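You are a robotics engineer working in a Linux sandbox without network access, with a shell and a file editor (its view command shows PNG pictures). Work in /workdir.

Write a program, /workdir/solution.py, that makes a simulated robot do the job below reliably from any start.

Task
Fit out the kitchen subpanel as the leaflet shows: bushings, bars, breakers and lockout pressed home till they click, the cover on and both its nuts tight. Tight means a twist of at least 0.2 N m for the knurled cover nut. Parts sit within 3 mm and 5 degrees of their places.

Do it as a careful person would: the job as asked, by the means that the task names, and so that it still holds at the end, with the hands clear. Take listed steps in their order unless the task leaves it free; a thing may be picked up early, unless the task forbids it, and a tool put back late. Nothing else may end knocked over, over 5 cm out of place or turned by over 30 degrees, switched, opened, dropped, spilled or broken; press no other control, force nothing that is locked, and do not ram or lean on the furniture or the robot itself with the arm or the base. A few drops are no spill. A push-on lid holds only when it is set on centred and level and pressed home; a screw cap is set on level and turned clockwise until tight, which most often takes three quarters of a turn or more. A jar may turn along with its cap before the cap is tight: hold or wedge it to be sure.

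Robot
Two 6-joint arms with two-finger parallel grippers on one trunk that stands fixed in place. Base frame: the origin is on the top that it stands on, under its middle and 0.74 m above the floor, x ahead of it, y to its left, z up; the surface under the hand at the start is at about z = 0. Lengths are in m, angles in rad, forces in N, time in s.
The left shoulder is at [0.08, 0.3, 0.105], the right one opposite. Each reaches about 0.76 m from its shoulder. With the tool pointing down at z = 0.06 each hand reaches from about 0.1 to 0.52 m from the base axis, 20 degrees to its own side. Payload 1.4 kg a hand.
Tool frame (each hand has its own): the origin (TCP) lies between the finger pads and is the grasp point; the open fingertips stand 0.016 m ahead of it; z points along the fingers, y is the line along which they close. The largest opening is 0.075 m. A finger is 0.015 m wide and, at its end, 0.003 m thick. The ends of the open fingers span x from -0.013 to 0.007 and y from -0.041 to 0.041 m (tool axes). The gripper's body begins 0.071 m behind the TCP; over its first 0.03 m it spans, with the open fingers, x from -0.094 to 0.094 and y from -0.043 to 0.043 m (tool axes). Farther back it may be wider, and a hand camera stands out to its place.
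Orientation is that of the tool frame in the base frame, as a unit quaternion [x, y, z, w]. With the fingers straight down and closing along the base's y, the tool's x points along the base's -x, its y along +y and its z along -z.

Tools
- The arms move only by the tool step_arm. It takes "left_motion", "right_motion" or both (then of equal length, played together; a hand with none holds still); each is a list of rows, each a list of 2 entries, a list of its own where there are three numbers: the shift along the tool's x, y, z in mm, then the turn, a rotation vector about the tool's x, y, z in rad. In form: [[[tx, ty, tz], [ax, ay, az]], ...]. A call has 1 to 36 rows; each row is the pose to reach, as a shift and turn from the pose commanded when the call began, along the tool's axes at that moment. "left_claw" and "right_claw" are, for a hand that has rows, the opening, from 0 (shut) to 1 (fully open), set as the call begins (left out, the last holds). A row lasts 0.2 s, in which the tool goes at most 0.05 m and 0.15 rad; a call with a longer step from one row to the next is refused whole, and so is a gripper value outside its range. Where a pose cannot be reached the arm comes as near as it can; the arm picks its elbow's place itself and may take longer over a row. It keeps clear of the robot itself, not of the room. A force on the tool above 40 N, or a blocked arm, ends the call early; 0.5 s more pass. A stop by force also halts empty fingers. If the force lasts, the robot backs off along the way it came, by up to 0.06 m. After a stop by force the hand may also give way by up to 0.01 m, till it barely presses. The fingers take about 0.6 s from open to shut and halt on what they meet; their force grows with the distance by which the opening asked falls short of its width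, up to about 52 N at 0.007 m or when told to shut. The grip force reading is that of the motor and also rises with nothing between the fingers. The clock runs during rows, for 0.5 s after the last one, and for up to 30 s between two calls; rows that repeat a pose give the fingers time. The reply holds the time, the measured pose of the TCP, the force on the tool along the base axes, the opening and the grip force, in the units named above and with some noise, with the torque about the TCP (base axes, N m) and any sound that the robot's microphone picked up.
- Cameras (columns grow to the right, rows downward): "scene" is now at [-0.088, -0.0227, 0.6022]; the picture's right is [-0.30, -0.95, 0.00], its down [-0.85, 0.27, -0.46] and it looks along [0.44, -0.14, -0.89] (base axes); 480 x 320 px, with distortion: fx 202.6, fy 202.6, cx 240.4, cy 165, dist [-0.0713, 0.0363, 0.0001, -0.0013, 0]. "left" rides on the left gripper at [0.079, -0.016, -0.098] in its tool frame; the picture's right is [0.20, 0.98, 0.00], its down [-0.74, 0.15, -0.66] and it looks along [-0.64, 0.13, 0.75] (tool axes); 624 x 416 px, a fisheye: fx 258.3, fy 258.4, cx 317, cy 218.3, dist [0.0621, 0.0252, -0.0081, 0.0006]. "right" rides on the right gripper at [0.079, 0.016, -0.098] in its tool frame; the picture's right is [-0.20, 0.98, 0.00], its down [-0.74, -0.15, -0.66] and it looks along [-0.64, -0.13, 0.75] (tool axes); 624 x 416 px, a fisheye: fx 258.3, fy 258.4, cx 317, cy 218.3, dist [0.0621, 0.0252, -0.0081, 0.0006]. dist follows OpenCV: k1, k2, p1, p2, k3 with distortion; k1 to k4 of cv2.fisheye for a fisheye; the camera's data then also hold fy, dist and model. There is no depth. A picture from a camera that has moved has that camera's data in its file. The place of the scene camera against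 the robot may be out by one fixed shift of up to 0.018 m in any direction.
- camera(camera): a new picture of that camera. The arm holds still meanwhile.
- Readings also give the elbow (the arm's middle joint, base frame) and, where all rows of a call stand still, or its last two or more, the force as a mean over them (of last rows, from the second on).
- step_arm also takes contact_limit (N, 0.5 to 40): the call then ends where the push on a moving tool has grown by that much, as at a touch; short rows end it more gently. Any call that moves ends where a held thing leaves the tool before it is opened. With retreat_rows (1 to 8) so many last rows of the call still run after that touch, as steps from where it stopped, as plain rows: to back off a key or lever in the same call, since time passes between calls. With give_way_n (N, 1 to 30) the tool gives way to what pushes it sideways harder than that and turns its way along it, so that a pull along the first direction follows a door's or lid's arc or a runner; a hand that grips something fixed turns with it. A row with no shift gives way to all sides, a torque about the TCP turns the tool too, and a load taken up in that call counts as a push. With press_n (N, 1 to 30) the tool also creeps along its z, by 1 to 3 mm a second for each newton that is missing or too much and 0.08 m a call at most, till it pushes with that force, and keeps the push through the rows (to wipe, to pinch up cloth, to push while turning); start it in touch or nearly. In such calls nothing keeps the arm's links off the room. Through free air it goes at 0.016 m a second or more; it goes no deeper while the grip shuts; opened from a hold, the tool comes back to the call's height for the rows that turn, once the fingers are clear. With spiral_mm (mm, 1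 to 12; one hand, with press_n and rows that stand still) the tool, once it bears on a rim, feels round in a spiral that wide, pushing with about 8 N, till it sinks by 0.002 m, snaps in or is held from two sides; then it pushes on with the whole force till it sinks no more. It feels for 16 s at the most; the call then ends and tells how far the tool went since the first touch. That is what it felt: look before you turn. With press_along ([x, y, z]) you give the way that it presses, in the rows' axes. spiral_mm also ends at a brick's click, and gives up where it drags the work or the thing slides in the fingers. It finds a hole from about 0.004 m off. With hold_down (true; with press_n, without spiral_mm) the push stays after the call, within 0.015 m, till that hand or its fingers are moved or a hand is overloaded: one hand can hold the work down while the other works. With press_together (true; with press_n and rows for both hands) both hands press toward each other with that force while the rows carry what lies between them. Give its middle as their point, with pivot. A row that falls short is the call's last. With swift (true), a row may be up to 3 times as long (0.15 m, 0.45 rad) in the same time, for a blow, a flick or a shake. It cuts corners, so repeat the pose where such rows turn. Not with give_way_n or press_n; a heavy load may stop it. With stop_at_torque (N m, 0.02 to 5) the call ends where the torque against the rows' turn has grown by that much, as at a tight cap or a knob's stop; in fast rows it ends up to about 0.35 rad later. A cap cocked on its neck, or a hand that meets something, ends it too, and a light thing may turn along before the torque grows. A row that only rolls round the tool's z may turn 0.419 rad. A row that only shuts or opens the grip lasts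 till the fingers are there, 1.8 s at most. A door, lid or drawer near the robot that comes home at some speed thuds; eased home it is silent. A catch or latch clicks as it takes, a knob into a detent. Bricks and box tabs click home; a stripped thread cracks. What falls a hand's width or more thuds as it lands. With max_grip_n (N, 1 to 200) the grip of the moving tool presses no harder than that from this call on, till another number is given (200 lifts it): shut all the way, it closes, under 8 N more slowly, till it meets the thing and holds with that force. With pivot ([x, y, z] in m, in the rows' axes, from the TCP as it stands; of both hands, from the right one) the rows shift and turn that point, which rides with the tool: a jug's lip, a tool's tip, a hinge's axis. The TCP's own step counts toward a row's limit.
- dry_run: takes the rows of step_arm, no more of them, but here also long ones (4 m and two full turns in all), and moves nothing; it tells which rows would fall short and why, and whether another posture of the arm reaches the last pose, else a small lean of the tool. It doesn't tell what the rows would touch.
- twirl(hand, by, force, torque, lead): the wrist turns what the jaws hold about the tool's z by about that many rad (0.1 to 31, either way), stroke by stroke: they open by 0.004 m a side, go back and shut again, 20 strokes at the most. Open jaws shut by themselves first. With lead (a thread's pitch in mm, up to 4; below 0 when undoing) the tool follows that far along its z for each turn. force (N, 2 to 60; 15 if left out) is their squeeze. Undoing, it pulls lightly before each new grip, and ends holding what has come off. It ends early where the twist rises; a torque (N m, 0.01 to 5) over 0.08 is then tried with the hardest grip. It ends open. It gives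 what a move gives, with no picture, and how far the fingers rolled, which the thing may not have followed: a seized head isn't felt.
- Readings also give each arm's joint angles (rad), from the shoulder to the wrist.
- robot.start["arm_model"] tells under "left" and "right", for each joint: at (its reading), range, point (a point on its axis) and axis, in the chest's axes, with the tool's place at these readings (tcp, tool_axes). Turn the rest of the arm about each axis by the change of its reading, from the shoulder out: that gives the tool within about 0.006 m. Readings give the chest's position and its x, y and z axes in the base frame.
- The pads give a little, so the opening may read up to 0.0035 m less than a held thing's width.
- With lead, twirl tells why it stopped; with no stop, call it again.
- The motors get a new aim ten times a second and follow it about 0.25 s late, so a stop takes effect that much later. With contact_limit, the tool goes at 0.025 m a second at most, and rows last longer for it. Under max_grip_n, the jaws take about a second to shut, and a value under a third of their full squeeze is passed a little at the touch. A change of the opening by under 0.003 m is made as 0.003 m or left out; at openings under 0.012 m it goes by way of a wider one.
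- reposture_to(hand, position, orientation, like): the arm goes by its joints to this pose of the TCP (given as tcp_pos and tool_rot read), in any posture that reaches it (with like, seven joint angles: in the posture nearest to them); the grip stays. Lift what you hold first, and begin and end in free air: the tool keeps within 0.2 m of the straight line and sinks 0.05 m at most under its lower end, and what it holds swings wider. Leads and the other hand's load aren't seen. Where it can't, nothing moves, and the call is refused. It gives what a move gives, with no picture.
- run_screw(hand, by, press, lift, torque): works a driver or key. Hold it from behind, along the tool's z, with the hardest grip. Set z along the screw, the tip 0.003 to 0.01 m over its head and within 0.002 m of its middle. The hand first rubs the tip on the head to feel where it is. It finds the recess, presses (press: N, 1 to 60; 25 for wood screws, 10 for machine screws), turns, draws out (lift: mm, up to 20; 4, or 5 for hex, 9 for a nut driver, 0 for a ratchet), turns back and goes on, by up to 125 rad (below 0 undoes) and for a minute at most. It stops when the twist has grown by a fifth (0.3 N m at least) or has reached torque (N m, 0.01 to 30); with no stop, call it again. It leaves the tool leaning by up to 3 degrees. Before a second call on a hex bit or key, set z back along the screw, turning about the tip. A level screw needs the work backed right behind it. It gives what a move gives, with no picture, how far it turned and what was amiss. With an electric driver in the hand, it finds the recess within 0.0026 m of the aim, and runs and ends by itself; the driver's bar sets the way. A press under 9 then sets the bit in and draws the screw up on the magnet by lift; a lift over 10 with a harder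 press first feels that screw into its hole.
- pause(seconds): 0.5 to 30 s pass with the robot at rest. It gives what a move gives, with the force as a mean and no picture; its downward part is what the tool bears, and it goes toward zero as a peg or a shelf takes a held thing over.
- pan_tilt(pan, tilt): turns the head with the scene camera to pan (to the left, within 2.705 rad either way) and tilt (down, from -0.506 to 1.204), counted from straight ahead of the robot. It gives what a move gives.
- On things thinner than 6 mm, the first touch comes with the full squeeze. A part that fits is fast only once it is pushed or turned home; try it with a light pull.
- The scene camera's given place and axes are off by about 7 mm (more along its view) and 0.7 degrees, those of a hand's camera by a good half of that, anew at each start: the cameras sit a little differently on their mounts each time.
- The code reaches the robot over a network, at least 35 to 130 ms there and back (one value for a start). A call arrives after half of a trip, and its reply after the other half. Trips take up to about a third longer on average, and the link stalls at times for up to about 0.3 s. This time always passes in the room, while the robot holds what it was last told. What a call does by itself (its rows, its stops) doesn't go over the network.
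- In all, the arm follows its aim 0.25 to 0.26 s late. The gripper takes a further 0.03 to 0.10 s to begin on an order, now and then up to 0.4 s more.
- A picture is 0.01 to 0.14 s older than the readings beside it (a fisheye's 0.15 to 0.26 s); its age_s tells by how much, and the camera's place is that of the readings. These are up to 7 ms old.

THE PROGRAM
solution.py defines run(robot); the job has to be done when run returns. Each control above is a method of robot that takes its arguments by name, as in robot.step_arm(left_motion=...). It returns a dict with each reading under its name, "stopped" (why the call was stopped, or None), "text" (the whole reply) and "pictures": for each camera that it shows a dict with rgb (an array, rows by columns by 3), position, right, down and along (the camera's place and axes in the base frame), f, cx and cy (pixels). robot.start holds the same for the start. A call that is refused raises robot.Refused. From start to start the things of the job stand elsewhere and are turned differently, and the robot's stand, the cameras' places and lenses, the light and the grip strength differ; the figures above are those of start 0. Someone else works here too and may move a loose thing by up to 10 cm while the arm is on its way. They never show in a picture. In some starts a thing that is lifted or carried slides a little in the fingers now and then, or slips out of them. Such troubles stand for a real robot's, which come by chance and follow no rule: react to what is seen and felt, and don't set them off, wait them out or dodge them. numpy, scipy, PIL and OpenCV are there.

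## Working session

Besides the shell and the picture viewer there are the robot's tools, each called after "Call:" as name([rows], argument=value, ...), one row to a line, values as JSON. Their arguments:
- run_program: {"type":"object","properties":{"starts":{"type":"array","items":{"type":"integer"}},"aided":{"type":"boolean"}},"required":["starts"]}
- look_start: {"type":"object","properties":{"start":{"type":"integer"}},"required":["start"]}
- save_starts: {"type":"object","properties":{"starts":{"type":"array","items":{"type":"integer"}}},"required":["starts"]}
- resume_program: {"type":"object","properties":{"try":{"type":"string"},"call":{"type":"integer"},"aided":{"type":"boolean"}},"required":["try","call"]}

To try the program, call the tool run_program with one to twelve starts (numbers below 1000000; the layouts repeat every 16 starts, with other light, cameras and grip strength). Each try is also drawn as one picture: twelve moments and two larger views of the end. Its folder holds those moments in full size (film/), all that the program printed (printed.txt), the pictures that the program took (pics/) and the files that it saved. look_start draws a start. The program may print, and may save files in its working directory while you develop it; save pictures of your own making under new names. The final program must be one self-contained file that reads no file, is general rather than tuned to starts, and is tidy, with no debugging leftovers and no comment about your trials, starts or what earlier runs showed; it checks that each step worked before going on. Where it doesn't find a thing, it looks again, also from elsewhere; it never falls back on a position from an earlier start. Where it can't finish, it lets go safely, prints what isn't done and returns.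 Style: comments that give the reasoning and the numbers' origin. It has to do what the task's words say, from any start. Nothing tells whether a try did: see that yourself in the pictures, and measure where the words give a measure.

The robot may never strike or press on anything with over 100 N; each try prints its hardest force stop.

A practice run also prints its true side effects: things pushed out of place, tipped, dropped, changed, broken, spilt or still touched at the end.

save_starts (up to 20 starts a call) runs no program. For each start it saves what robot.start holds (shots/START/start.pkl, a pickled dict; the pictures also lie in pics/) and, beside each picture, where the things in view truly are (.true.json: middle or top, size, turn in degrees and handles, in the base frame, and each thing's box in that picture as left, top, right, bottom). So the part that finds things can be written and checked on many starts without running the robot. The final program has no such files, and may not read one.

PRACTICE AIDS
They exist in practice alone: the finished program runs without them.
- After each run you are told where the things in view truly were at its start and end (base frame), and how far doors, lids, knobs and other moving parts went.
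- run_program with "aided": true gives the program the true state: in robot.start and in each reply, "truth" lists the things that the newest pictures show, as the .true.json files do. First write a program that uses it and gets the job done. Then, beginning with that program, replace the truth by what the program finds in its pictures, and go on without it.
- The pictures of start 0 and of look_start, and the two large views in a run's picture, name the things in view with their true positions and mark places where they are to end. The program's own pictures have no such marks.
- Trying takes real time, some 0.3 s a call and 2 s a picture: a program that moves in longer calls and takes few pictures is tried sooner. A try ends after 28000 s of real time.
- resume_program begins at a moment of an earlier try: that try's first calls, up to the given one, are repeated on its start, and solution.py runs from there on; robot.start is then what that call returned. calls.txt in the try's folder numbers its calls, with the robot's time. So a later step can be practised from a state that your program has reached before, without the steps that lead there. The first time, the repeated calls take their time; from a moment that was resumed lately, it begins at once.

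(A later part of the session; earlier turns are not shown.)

View /workdir/tmp/a.png

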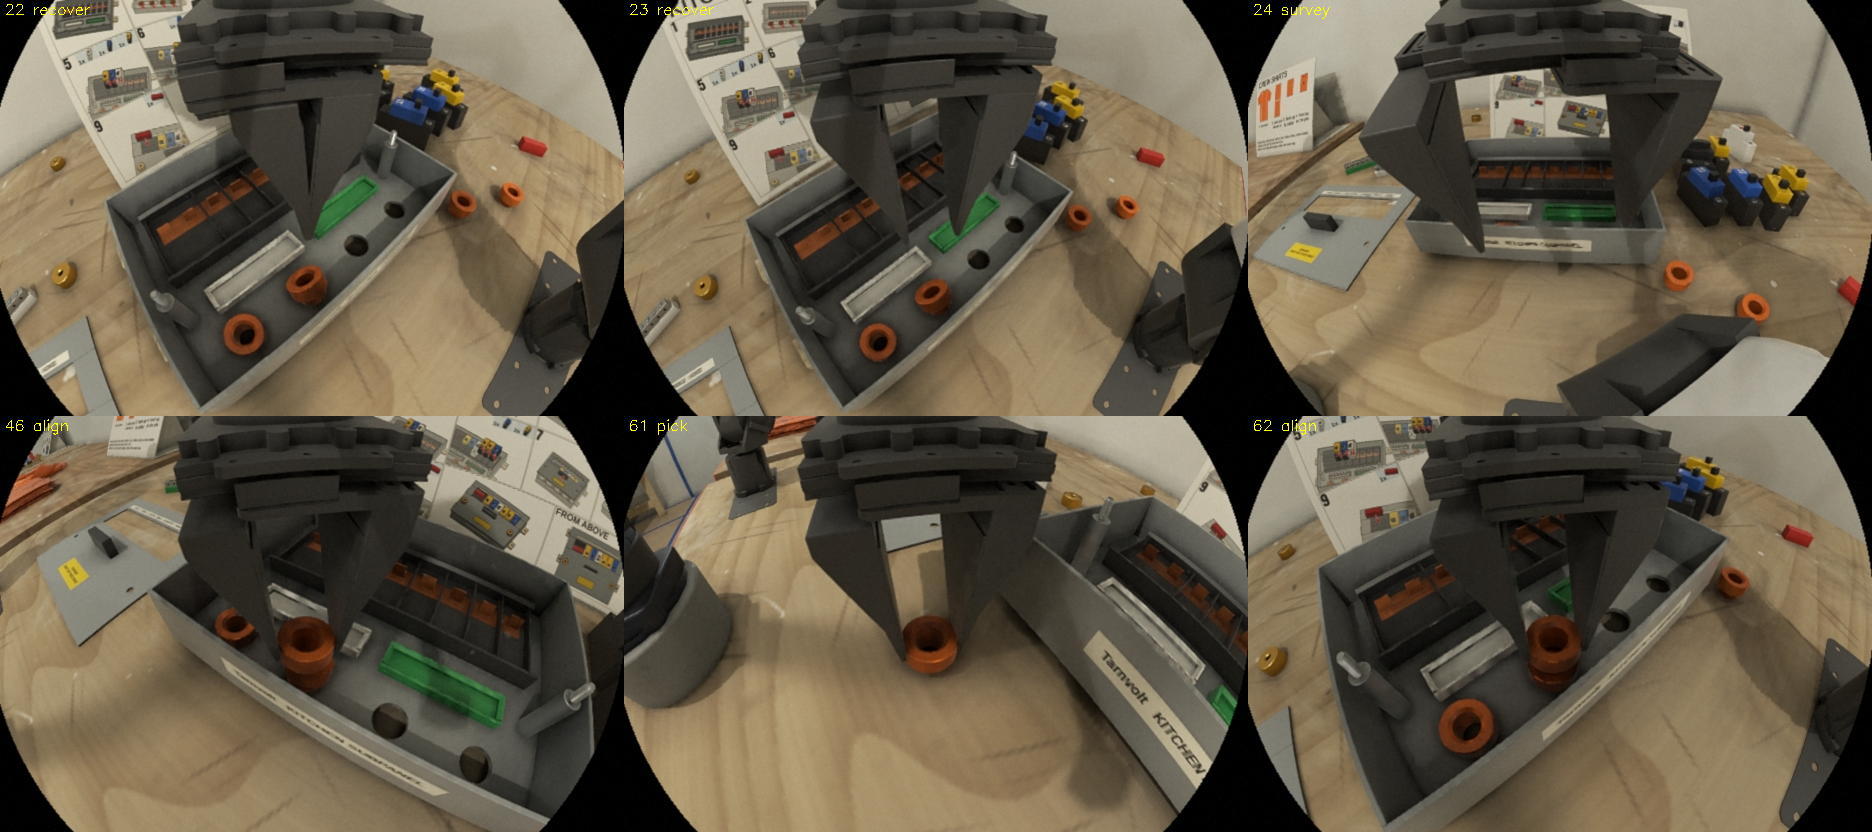

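```bash
cd /workdir; python dev/sum.py 025_start120 1280 1524.5 | cut -c1-170 | head -70; cat src/e_arm.py
```

```text
# ----------------------------------------------------------------------------
# Moving an arm.  All poses here are true poses; the calibration turns them into readings.
# ----------------------------------------------------------------------------

class Trouble(Exception):
    """A step didn't go as planned.  The job looks again and retries."""


def ramp(rows):
    """Fractions of a way that would take `rows` rows at full speed, begun and ended gently."""
    for n in itertools.count(1):
        steps = np.minimum(np.minimum(np.arange(n), np.arange(n)[::-1]) + 0.7, 2.5) / 2.5
        if steps.sum() >= rows:
            return np.cumsum(steps) / steps.sum()


class Arm:
    ROW_SHIFT, ROW_TURN = 0.04, 0.13  # a little under what one row may do
    STIFFNESS = 3500.0                # N/m, as measured by pressing on the bench

    def __init__(self, robot, side):
        self.robot, self.side, start = robot, side, robot.start
        self.chain = Chain(start["arm_model"][side], np.array(start["chest position"]))
        self.snapped = False  # whether the part at work was last heard to snap home, not to pop out
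        self.take(start)
        self.aim = self.reading  # the pose last commanded, from which rows are counted
        self.calibration = Calibration(self.chain, inv(self.reading) @ camera_place(start["pictures"][side]))
        self.bias = np.zeros(6)  # added to the joints' aims against their friction
        self.held = self.grasp = None  # the thing in the fingers, in tool axes, and how it was taken
        self.as_gripped = None         # its pose and its edges at the moment of the grip
        self.aim_guessed = False

    def take(self, reply):
        turn = Rotation.from_quat(reply[self.side + "_tool_rot"]).as_matrix()
        self.reading = pose(reply[self.side + "_tcp_pos"], turn)
        self.q = self.chain.solve(self.reading)
        self.opening, self.force = reply[self.side + "_width"], np.array(reply[self.side + "_force"])
        self.reply = reply
        self.listen(reply)

    def listen(self, reply):
        for sound in re.findall("snap|click|pop", " ".join(re.findall("^heard.*", reply.get("text", ""), re.M))):
            self.snapped = sound != "pop"

    @property
    def T(self):
        return self.calibration.tool(self.q)

    def solve(self, T):
        return self.calibration.solve(T)

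    def slack(self, T):
        return self.chain.slack(self.solve(T))

    def look(self):
        reply = self.robot.camera(camera=self.side)
        self.listen(reply)
        if "heard" in reply["text"]: dev_print("  note camera", reply["text"])  #DEV
        pic = reply["pictures"][self.side]
        view = self.view_of(pic)
        dev_picture(self, pic, view)  #DEV
        return view

    def view_of(self, pic, q=None):
        """The picture as taken from here, or as it would be with the joints at q and the fingers open."""
        T, opening = (self.T, self.opening) if q is None else (self.calibration.tool(q), FULL_OPENING)
        view = View(pic, T @ self.calibration.camera())
        for points in finger_points(opening, SEEN_SKIN) + [np.vstack([SLIDE + (0.01, 0, 0.018), SLIDE - (0, 0, 0.04)])]:
            view.hide(apply(T, points))
        return view

    def find_fingers(self, view):
        """Measures how the camera sits by the dark outline of the empty fingers."""
        P, D = finger_outline(self.opening)
        view = copy.copy(view)
        view.place = self.calibration.given_camera

        def outline(T):
            normals = view.normals(apply(T, P), D @ T[:3, :3].T)[1]
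            return P, normals, np.tile((0.7, 0.0, 0.0), (len(P), 1)), np.ones(len(P))

        fits = [view.adjust(pose(np.array(shift) * MM), spread_of(6, 6, 0.4, 0.4), outline, (16, 10, 6, 4, 2, 2))
                for shift in ((0, 0, 0), (5, 0, 0), (-5, 0, 0), (0, 5, 0), (0, -5, 0))]
        return view, max(fits, key=lambda fit: fit.share)

    def play(self, joints, opening=None, **options):
        """Runs through rows of joint angles.  Returns why it was stopped, or None."""
        if any(self.chain.slack(q) < -0.1 for q in joints):
            raise Trouble("the way is out of reach")
        poses, most = [self.aim], np.array([0.048, 0.145]) * (3 if options.get("swift") else 1)
        for T in map(self.chain.tool, joints):  # a step that is too long for one row is cut up
            last = poses[-1]
            n = math.ceil(max(1, *np.linalg.norm(twist_to(last, T).reshape(2, 3), axis=1) / most))
            poses += [blend(last, T, (k + 1) / n) for k in range(n)]
        for first in range(1, len(poses), 36):
            twists = [twist_to(self.aim, T) for T in poses[first:first + 36]]
            arguments = {self.side + "_motion": [[list(t[:3] / MM), list(t[3:])] for t in twists], **options}
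            if opening is not None:
                arguments[self.side + "_claw"] = float(np.clip(opening / FULL_OPENING, 0, 1))
            try:
                self.take(self.robot.step_arm(**arguments))
            except self.robot.Refused as why:
                raise Trouble(f"a move was refused: {why}")
            self.aim = poses[first + len(twists) - 1]
            dev_move(self, arguments)  #DEV
            if self.reply["stopped"] or "out of reach" in self.reply["text"]:
                self.aim, self.bias, self.aim_guessed = self.reading, np.zeros(6), False
                return self.reply["stopped"] or "out of reach"
        return None

    def rows_through(self, waypoints, pace=1.0):
        """Rows from the present aim through joint angles, slowing at each."""
        rows, a = [], self.chain.solve(self.aim)
        for b in waypoints:
            poses = [self.chain.tool(q) for q in np.linspace(a, b, 7)]
            steps = np.array([twist_to(A, B) for A, B in zip(poses, poses[1:])]) * 6
            shift, turn = np.linalg.norm(steps[:, :3], axis=1).max(), np.linalg.norm(steps[:, 3:], axis=1).max()
            rows += [a + f * (b - a) for f in ramp(max(shift / self.ROW_SHIFT / pace, turn / self.ROW_TURN))]
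            a = b
        return rows

    def rows_to(self, T, pace=0.4):
        """Rows along the straight line to a pose."""
        start = self.calibration.tool(self.chain.solve(self.aim) - self.bias)
        way = twist_to(start, T)
        rows = max(norm(way[:3]) / self.ROW_SHIFT / pace, norm(way[3:]) / self.ROW_TURN)
        return [self.solve(blend(start, T, f)) + self.bias for f in ramp(rows)]

    def free_move(self, rows, opening=None, rest=1):
        """A move that should touch nothing.  If it is stopped, the arm goes back the way it came.
        Close to its own body the controller may leave it a few mm short, which does no harm."""
        way = np.array([self.q] + rows)
        stopped = self.play(rows + rows[-1:] * rest, opening)
        if stopped and "left the tool" in stopped:  # it may lie on the way back
            raise Trouble(f"the {self.held.kind} has slipped out")
        if stopped and (stopped != "out of reach" or norm(twist_to(self.chain.tool(rows[-1]), self.reading)[:3]) > 10 * MM):
            self.play(list(way[np.abs(way - self.q).max(1).argmin()::-1]))
            raise Trouble(f"the {self.side} arm was stopped: {stopped}")
        if self.aim_guessed or norm(twist_to(self.aim, self.reading)[:3]) > 15 * MM:  # more than friction leaves
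            self.aim, self.aim_guessed = pose(self.reading[:3, 3], self.aim[:3, :3]), False

    def follow(self, waypoints, opening=None, pace=1.0):
        self.bias = np.zeros(6)
        self.free_move(self.rows_through(waypoints, pace), opening)

    def line(self, T, opening=None, pace=0.4, rest=1):
        self.free_move(self.rows_to(T, pace), opening, rest)

    def settle(self, T, point=(0, 0, 0), within=0.7 * MM):
        """Friction leaves the joints a few mrad short, so their aims are nudged until the given
        point of the tool stands where it should.  Height matters less than place."""
        for _ in range(4):
            off = (apply(T, point) - apply(self.T, point)) * (1, 1, 0.6)
            if norm(off) < within and norm(twist_to(self.T, T)[3:]) < 0.7 * DEG:
                break
            self.bias = np.clip(self.bias + 0.8 * (self.solve(T) - self.q), -0.02, 0.02)
            self.line(T, rest=0)

    def still(self, seconds):
        return [self.chain.solve(self.aim)] * round(seconds / 0.2)

    def grip(self, opening, seconds=1.0, **options):
        """Opens or shuts the fingers where the hand stands."""
        return self.play(self.still(seconds), opening, **options)

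    def press(self, force, rows, down=-UP, **options):
        """Plays the rows while the tool creeps along `down` till it pushes with that force."""
        along = self.chain.tool(rows[0])[:3, :3].T @ down
        if not self.play(rows, press_n=force, press_along=list(along), **options):
            # The creep stays in the commanded pose, by an amount that isn't told.
            sunk = (self.reading[:3, 3] - self.aim[:3, 3]) @ down + max(0, -self.force @ down) / self.STIFFNESS
            self.aim, self.aim_guessed = shifted(self.aim, down * sunk), True

    def nudge(self, shift, **options):
        """Moves the aim, and with it the push if the tool is against something."""
        return self.play([self.chain.solve(shifted(self.aim, shift * f)) for f in (0.4, 0.8, 1, 1)], **options)

    def touch(self, force, most=0.0, down=-UP):
        """Lets the tool creep till it bears on something with that force, or has gone `most` and more.
        In free air it goes at least 1.5 mm a second for each newton."""
        first, seconds = self.reading[:3, 3] @ down, np.clip(most / MM / 3 / force + 0.6, 1.2, 3.0)
        while True:
            before = self.reading[:3, 3] @ down
            self.press(force, self.still(seconds), down)
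            now = self.reading[:3, 3] @ down
            if now - before < 0.7 * MM * force * seconds or now - first > most:
                break
            seconds = 1.0
        # A stop at a touch makes the measured pose the commanded one.  That takes all strain off the
        # hand, so that it doesn't spring aside when it lets go.
        self.nudge(3 * MM * down, contact_limit=1)

    def spheres(self, q, hand):
        """The whole arm at the joint angles q, given the hand's spheres in tool axes."""
        return np.vstack([placed(self.calibration.tool(q), hand), self.chain.spheres(q)])

    def hand(self, opening=None, held=None):
        """The hand's spheres, with those of a thing in it."""
        hand = hand_spheres(self.opening if opening is None else opening, self.calibration.camera())
        if held is None:
            return hand
        points = apply(held.T, held.shape.points[::2])
        return np.vstack([hand, np.c_[points, np.zeros(len(points))]])Traceback (most recent call last):
  File "/workdir/dev/sum.py", line 10, in <module>
    if len(args)==3 and args[1].isdigit() and '_' in args[0]: span=(int(args[1]),int(args[2])); args=args[:1]
                                                                                 ~~~^^^^^^^^^
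ValueError: invalid literal for int() with base 10: '1524.5'
```

```bash
cd /workdir; cat src/f_route.py src/d_body.py
```

```text
# ----------------------------------------------------------------------------
# Ways through the air.
# ----------------------------------------------------------------------------

SLACK = 0.06         # planned postures keep this far from the joints' limits, for calibration to use up
CRUISE = 90 * MM     # above the studs and every loose part, wherever someone may have put it
MARGIN = 10 * MM     # kept from everything on the way
WIDE = 45 * MM       # an opening that lets the camera see between the fingers
TIPS = UP * TIP      # between the fingertips, in tool axes


def lowest(spheres):
    return (spheres[:, 2] - spheres[:, 3]).min()


def lifted(arm, q, hand, height):
    """Joint angles with all of the hand above `height`: straight up while the wrist allows it,
    then by the shoulder, which lets the tool lean outward."""
    for _ in range(80):
        missing = height - lowest(placed(arm.calibration.tool(q), hand))
        if missing < 0.5 * MM:
            break
        up = arm.solve(raised(arm.calibration.tool(q), min(missing, 0.01)))
        q = up if arm.chain.slack(up) > min(2 * SLACK, arm.chain.slack(q)) else q + (0, 0.02, 0, 0, 0, 0)
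    return q


def tucked(arm, q):
    """The hand drawn in toward the arm's base, with the same swing and roll."""
    out = np.array([math.cos(q[0]), math.sin(q[0])])
    inward = arm.chain.solve(pose(np.r_[arm.chain.base[:2] + 0.2 * out, 0.16], hand_down(q[0])))
    return np.r_[q[0], inward[1:5], q[5]]


def room(arm, q, hand, things, enough=0.03):
    """How far the arm stays from the things, the bench and itself."""
    spheres = arm.spheres(q, hand)
    return min(clearance(spheres, things, enough), lowest(spheres), arm.chain.own_room(q, WIDE) + MARGIN / 2)


def route(arm, goal, things, hand=None):
    """Waypoints to the joint angles `goal`, as low and direct as is clear, or None."""
    hand, start = arm.hand(held=arm.held) if hand is None else hand, arm.q
    ends = [(arm.calibration.tool(q)[:3, 3], room(arm, q, hand, things) - 1.5 * MM) for q in (start, goal)]

    def clear(a, b, margin):
        travel = np.abs(b - a) @ (0.5, 0.5, 0.4, 0.25, 0.2, 0.13)  # each joint's longest lever
        for q in np.linspace(a, b, 2 + int(travel / 0.015)):
            here = arm.calibration.tool(q)[:3, 3]  # near an end that is itself tight, less room will do
            needed = min([margin] + [least + 0.1 * norm(here - end) for end, least in ends])
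            if arm.chain.slack(q) < min(0.01, arm.chain.slack(start)) or room(arm, q, hand, things, needed + MM) < needed:
                return False
        return True

    def ways(a, b):
        if norm((ends[0][0] - ends[1][0])[:2]) < 0.03:
            yield [start, start, goal]
        for height in CRUISE + np.array([0, 0.025, 0.06, 0.11]):
            up, down = lifted(arm, a, hand, height), lifted(arm, b, hand, height)
            rise, sink = [start] + [a] * (a is not start) + [up], [down, b, goal]
            middle = (up + down) / 2
            sags = lowest(placed(arm.calibration.tool(middle), hand)) < height - 0.008
            yield rise + [lifted(arm, middle, hand, height)] * int(sags) + sink
            inward = [lifted(arm, tucked(arm, q), hand, height) for q in (up, down)]
            for via in (inward[:1], inward[1:], inward):
                yield rise + via + sink

    def sidesteps(q):
        return (arm.solve(shifted(arm.calibration.tool(q), rot(UP * turn * DEG) @ (0.04, 0, 0.01))) for turn in range(0, 360, 45))

    # In a tight spot the first leg goes unchecked, as straight up is the way that the hand came down.
    # Under something that juts out, a step aside comes first or last.
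    tries = [(MARGIN, 0, start, goal), (0.4 * MARGIN, 0, start, goal), (0.4 * MARGIN, 1, start, goal)]
    for margin, first, *pair in itertools.chain(tries, ((0.4 * MARGIN, 0, q, goal) for q in sidesteps(start)),
                                                ((0.4 * MARGIN, 0, start, q) for q in sidesteps(goal))):
        for way in ways(*pair):
            if all(clear(a, b, margin) for a, b in zip(way[first:], way[first + 1:])):
                return [b for a, b in zip(way, way[1:]) if np.abs(b - a).max() > 1e-4] or [goal]
    return None


def outward(arm, point):
    """The level direction from the arm's base to a point."""
    return unit((point - arm.chain.base)[:2])


def vantage(arm, point, yaw, distance, things, lean=0.0, side=0.0):
    """Joint angles from which the hand's camera, facing `yaw`, has the point in the free part
    of its picture, just before the fingertips; None if there are none."""
    camera, out, hand = arm.calibration.camera()[:3, 3], outward(arm, point), arm.hand(held=arm.held)
    for more, farther in itertools.product(np.arange(lean, 1.2, 0.1), (0, 0.025, 0.05)):
        sight = camera + (distance + farther) * unit(np.array([0.03, 0, 0]) - camera)
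        R = hand_down(yaw, more * out + side * out[::-1] * (-1, 1))
        q = arm.solve(pose(point - R @ sight, R))
        if arm.chain.slack(q) > SLACK and lowest(arm.spheres(q, hand)) > CRUISE - 0.008 \
                and room(arm, q, hand, things) > 0.025:
            return q
    return None


def above(arm, T, height, pivot=TIPS):
    """Joint angles with the tool that much above T.  The wrist can't hold it upright high up or
    far out, so it is leaned outward about `pivot` (tool axes) as far as need be."""
    point = apply(T, pivot) + UP * height
    swing = arm.solve(T)[0]
    for lean in np.arange(0, 1, 0.015):
        R = rot(lean * np.array([math.sin(swing), -math.cos(swing), 0])) @ T[:3, :3]
        q = arm.solve(pose(point - R @ pivot, R))
        if arm.chain.slack(q) > SLACK / 2:
            return q
    return None


def climb(arm, T, start, end, pivot=TIPS, pace=0.5):
    """Rows that take the pivot straight up or down, from one height above T to another."""
    ends = [above(arm, T, height, pivot) for height in (start, end)]
    if ends[0] is None or ends[1] is None:
        raise Trouble("the way up or down is out of reach")
    rows = max(abs(end - start) / arm.ROW_SHIFT / pace, 2 * abs((ends[1] - ends[0])[1:4].sum()) / arm.ROW_TURN)
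    return [above(arm, T, start + f * (end - start), pivot) + arm.bias for f in ramp(rows)]


# ----------------------------------------------------------------------------
# The robot's body: where an arm is for given joint angles, and what room it needs.
# ----------------------------------------------------------------------------

# The hand as the controller counts it when it keeps the robot clear of itself, fitted to within 5 mm to where
# dry_run falls short.  Centres and radii (mm) at a finger's tip, root and heel, the slide's end, the body and the camera.
HULL = np.array([(-3.6, 0, 0, 21), (-4, 10.3, -59, 26.2), (-51.5, 0, -58, 34.5), (2.5, 44.5, -78, 8),
                 (-35.6, 0, -85, 49.3), (82.6, 19.4, -114.7, 24.5)]) * MM


class Chain:
    """One arm's kinematics in closed form.  The six angles are: swing about the base, rise of the
    upper arm, bend of the elbow, bend of the wrist, sideways lean and roll of the tool."""

    def __init__(self, model, chest):
        used = [0, 1, 3, 4, 5, 6]  # the model's third joint is fixed
        point, axis = np.array(model["point"])[used] + chest, np.array(model["axis"])[used]
        tool = pose(np.array(model["tcp"]) + chest, Rotation.from_matrix(np.array(model["tool_axes"]).T).as_matrix())
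        wrist = point[5] + axis[5] * (axis[5] @ (point[4] - point[5]))  # where the last two axes meet
        self.base, self.wrist = point[0] * (1, 1, 0), apply(inv(tool), wrist)
        out = unit((wrist - self.base) * (1, 1, 0))
        in_plane = np.c_[(np.vstack([point[1:4], wrist]) - self.base) @ out, np.r_[point[1:4, 2], wrist[2]]]
        self.shoulder, self.links = in_plane[0], np.linalg.norm(np.diff(in_plane, axis=0), axis=1)
        rising = np.cross(out, UP)
        sense = np.sign((axis * [UP, rising, rising, rising, out, -tool[:3, 2]]).sum(1))
        ends = self.solve(tool) + (sense * (np.array(model["range"])[used].T - np.array(model["at"])[used]))
        self.low, self.high = ends.min(0), ends.max(0)

    def solve(self, T):
        """The angles for a tool pose.  Beyond reach the elbow's angle passes its limit."""
        x, y, z = T[:3, :3] @ self.wrist + T[:3, 3] - self.base
        swing = math.atan2(y, x)
        M = rot(-swing * UP) @ T[:3, :3] * (-1, 1, -1)
        lean, side, roll = math.atan2(-M[0, 2], M[2, 2]), -math.asin(np.clip(M[1, 2], -1, 1)), math.atan2(M[1, 0], M[1, 1])
        a, b, c = self.links
        r, h = math.hypot(x, y) - c * math.sin(lean) - self.shoulder[0], z + c * math.cos(lean) - self.shoulder[1]
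        cosine = (r * r + h * h - a * a - b * b) / (2 * a * b)
        elbow = -math.acos(max(cosine, -1)) if cosine < 1 else cosine - 1
        rise = math.atan2(h, r) - math.atan2(b * math.sin(elbow), a + b * math.cos(elbow))
        return np.array([swing, rise, elbow, lean - rise - elbow, side, roll])

    def bones(self, q):
        """The shoulder, elbow, wrist joint and wrist centre."""
        slopes = np.cumsum(q[1:4]) - (0, 0, np.pi / 2)
        r = self.shoulder[0] + np.cumsum(np.r_[0, self.links * np.cos(slopes)])
        z = self.shoulder[1] + np.cumsum(np.r_[0, self.links * np.sin(slopes)])
        return self.base + np.c_[r * math.cos(q[0]), r * math.sin(q[0]), z]

    def tool(self, q):
        R = rot(UP * q[0]) @ rot((0, -q[1:4].sum(), 0)) @ rot((q[4], 0, 0)) @ hand_down(q[5])
        return pose(self.bones(q)[3] - R @ self.wrist, R)

    def slack(self, q):
        """How far the nearest joint is from its limit.  A nearly straight elbow counts as a limit too."""
        return min((q - self.low).min(), (self.high - q).min(), -0.3 - q[2])

    def own_room(self, q, opening):
        """How far the hand stays outside the room that the controller keeps round the upper arm and the base plate."""
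        fingers = HULL[:4] + np.outer((1, 1, 1, 0), (0, opening / 2, 0, 0))
        hull = placed(self.tool(q), np.vstack([fingers, fingers * (1, -1, 1, 1), HULL[4:]]))
        plate = self.base + np.array([(13, -80, 48), (13, 80, 48)]) * MM
        gaps = []
        for (a, b), radius in ((self.bones(q)[:2], 39.5 * MM), (plate, 20.5 * MM)):
            nearest = a + np.outer(np.clip((hull[:, :3] - a) @ (b - a) / norm(b - a) ** 2, 0, 1), b - a)
            gaps.append((np.linalg.norm(hull[:, :3] - nearest, axis=1) - hull[:, 3]).min() - radius)
        return min(gaps)

    def spheres(self, q):
        """The forearm and the wrist motor, which sticks out ahead: rows of centre and radius."""
        _, elbow, joint, wrist = self.bones(q)
        lean = q[1:4].sum()
        ahead = np.array([math.cos(q[0]) * math.cos(lean), math.sin(q[0]) * math.cos(lean), math.sin(lean)])
        centres = np.vstack([np.linspace(elbow, joint, 7), wrist + np.outer((0, 0.035, 0.07), ahead)])
        return np.c_[centres, np.full(len(centres), 0.043)]


FULL_OPENING = 0.075

# A finger's cross-sections in tool axes (mm): z, back edge x, front edge x, and its inner and outer face
# counted outward from the pad.  The first table is measured from its outline in the hand cameras, the
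# second by touching it to an edge: it is felt 2 mm sooner than seen, and has a heel that the camera misses.
FINGER = np.array([(15.3, -4.8, 7, 0, 2.3), (-11, -27.3, 7, 0, 7.1), (-50.3, -64.4, 7, 3.2, 23.4), (-71, -85, 7, 3.2, 30)]) * MM
FELT_FINGER = np.array([(17.5, -4.8, 7, 0, 2.3), (-9, -28, 7, 0, 6.8), (-33, -51, 7, 2, 16.5), (-49, -92, 7, 3.2, 23),
                        (-71, -94, 7, 3.2, 30)]) * MM
TIP = FELT_FINGER[0, 0]
# The slide that carries the fingers, from the figures given for the gripper's body.
SLIDE = np.array(list(itertools.product(np.linspace(-0.085, 0, 6), np.linspace(-0.06, 0.06, 7), [-0.083])))


def skin_between(a, b, spacing):
    """Points on the skin of the left-hand finger, shut, between two of its cross-sections."""
    points = []
    for z, back, front, inner, outer in np.linspace(a, b, 2 + int(np.abs(a - b).max() / spacing)):
        xs, ys = np.linspace(back, front, 2 + int((front - back) / spacing)), np.linspace(inner, outer, 2 + int((outer - inner) / spacing))
        points += [(x, y, z) for x in xs for y in ys if x in (xs[0], xs[-1]) or y in (ys[0], ys[-1])]
    return np.array(points)


SEEN_SKIN = [skin_between(a, b, 8 * MM) for a, b in zip(FINGER, FINGER[1:])]
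FELT_SKIN = [skin_between(a, b, s * MM) for a, b, s in zip(FELT_FINGER, FELT_FINGER[1:], (4, 6, 9, 14))]


def finger_points(opening, skin=FELT_SKIN):
    return [(piece + (0, opening / 2, 0)) * (1, side, 1) for side in (-1, 1) for piece in skin]


def finger_outline(opening):
    """Points and directions round the fingers' ends, as their own camera sees them."""
    z, back, front, inner, outer = FINGER[:3].T
    loop = np.vstack([np.c_[front, outer, z][::-1], [(front[0], 0, z[0])], np.c_[back, inner, z]])
    points, directions = [], []
    for side in (-1, 1):
        corners = (loop + (0, opening / 2, 0)) * (1, side, 1)
        for a, b, n, part in zip(corners, corners[1:], (20, 14, 1, 5, 14, 10), (1, 1, 1, 1, 1, 0.6)):
            points.append(a + np.outer((np.arange(n) + 0.5) / n * part, b - a))
            directions.append(np.tile(side * unit(b - a), (n, 1)))
    return np.vstack(points), np.vstack(directions)


def hand_spheres(opening, camera):
    """The hand in tool axes as rows of centre and radius: fingers, slide, motor, camera and its stick."""
    groups = [(np.vstack(finger_points(opening)), 0.0), (SLIDE, 0.013),
              (np.array([(-0.044, 0, z) for z in (-0.11, -0.14)]), 0.04),
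              (camera[None, :3, 3] - 0.008 * camera[:3, 2], 0.021),
              (np.linspace(camera[:3, 3] - 0.03 * camera[:3, 2], (-0.03, 0, -0.13), 5), 0.012)]
    return np.vstack([np.c_[centres, np.full(len(centres), r)] for centres, r in groups])


def placed(T, spheres):
    return np.c_[apply(T, spheres[:, :3]), spheres[:, 3]]


def clearance(spheres, things, enough=0.03):
    """The least distance from the spheres to the things, up to `enough`."""
    least = enough
    for thing in things:
        local = apply(inv(thing.T), spheres[:, :3])
        near = (np.abs(local - thing.shape.middle) - thing.shape.half).max(1) - spheres[:, 3] < least
        if near.any():
            least = min(least, (thing.shape.distance(local[near]) - spheres[near, 3]).min())
    return least


class Calibration:
    """What lies between an arm's readings and where it truly is.  It is fitted to sightings of the
    box, which is screwed to the bench, and of the arm's own fingers."""

    # Sigmas before any sighting.  The cameras' are those given; the joints' cover the stated 2 to 6 degrees.
    SPREAD = np.r_[np.full(6, 2.5 * DEG),         # each joint's offset
                   np.full(4, 1.5 * DEG),         # four joints' sag under the arm's weight
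                   spread_of(20, 1, 1, 1)[:3],    # the base's shift against where the box is taken to be
                   spread_of(5, 5, 0.4, 0.4)]     # the camera's shift and turn on its mount
    UNEXPLAINED = spread_of(0.5, 0.5, 0.15, 0.15)  # what this model leaves over in one sighting

    def __init__(self, chain, camera):
        self.chain, self.given_camera = chain, camera
        self.values = np.zeros(len(self.SPREAD))
        self.sightings, self.fingers = [], None

    def _error(self, q, values):
        rise, slope, lean = np.cumsum(q[1:4])
        levers = (0, math.cos(rise) + math.cos(slope) - 1, math.cos(slope) + math.sin(lean) / 2 - 1,
                  math.sin(lean) * math.cos(q[4]), math.sin(q[4]) * math.cos(lean), 0)
        return values[:6] + np.r_[0, values[6:10], 0] * levers

    def tool(self, q, values=None):
        """Where the tool is when the joints read q."""
        values = self.values if values is None else values
        return shifted(self.chain.tool(q + self._error(q, values)), values[10:13])

    def solve(self, T):
        """What the joints read when the tool is at T."""
        true = self.chain.solve(shifted(T, -self.values[10:13]))
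        return true - self._error(true - self._error(true, self.values), self.values)

    def camera(self, values=None):
        """The camera in tool axes."""
        return moved(self.given_camera, (self.values if values is None else values)[13:])

    def note_box(self, q, view, fit):
        """Keeps one sighting: the box as the camera saw it with the joints at q."""
        seen = inv(view.place) @ fit.T
        self.sightings.append((q, seen, self._weight(seen, fit.information, self.UNEXPLAINED)))

    def note_fingers(self, view, fit):
        seen = inv(view.place) @ fit.T
        self.fingers = (seen, self._weight(seen, fit.information, self.UNEXPLAINED / 3))

    @staticmethod
    def _weight(seen, information, noise):
        """Turns a twist at the camera into errors of unit size."""
        R, p = seen[:3, :3], seen[:3, 3]
        to_camera = np.block([[R, np.cross(p, R.T).T], [np.zeros((3, 3)), R]])
        covariance = to_camera @ np.linalg.inv(information + np.eye(6)) @ to_camera.T + np.diag(noise ** 2)
        return np.linalg.inv(np.linalg.cholesky(covariance))

    def refit(self, box):
        def errors(values):
            camera = self.camera(values)
            rows = [w @ twist_to(self.tool(q, values) @ camera, box @ inv(seen)) for q, seen, w in self.sightings[-40:]]
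            rows = [row / (1 + row @ row / 20) ** 0.25 for row in rows]  # a bad sighting must not pull hard
            if self.fingers:
                rows.append(self.fingers[1] @ twist_to(camera, inv(self.fingers[0])))
            return np.concatenate(rows + [values / self.SPREAD])

        self.values = least_squares(errors, self.values, x_scale=self.SPREAD, method="lm", ftol=1e-3).x
```

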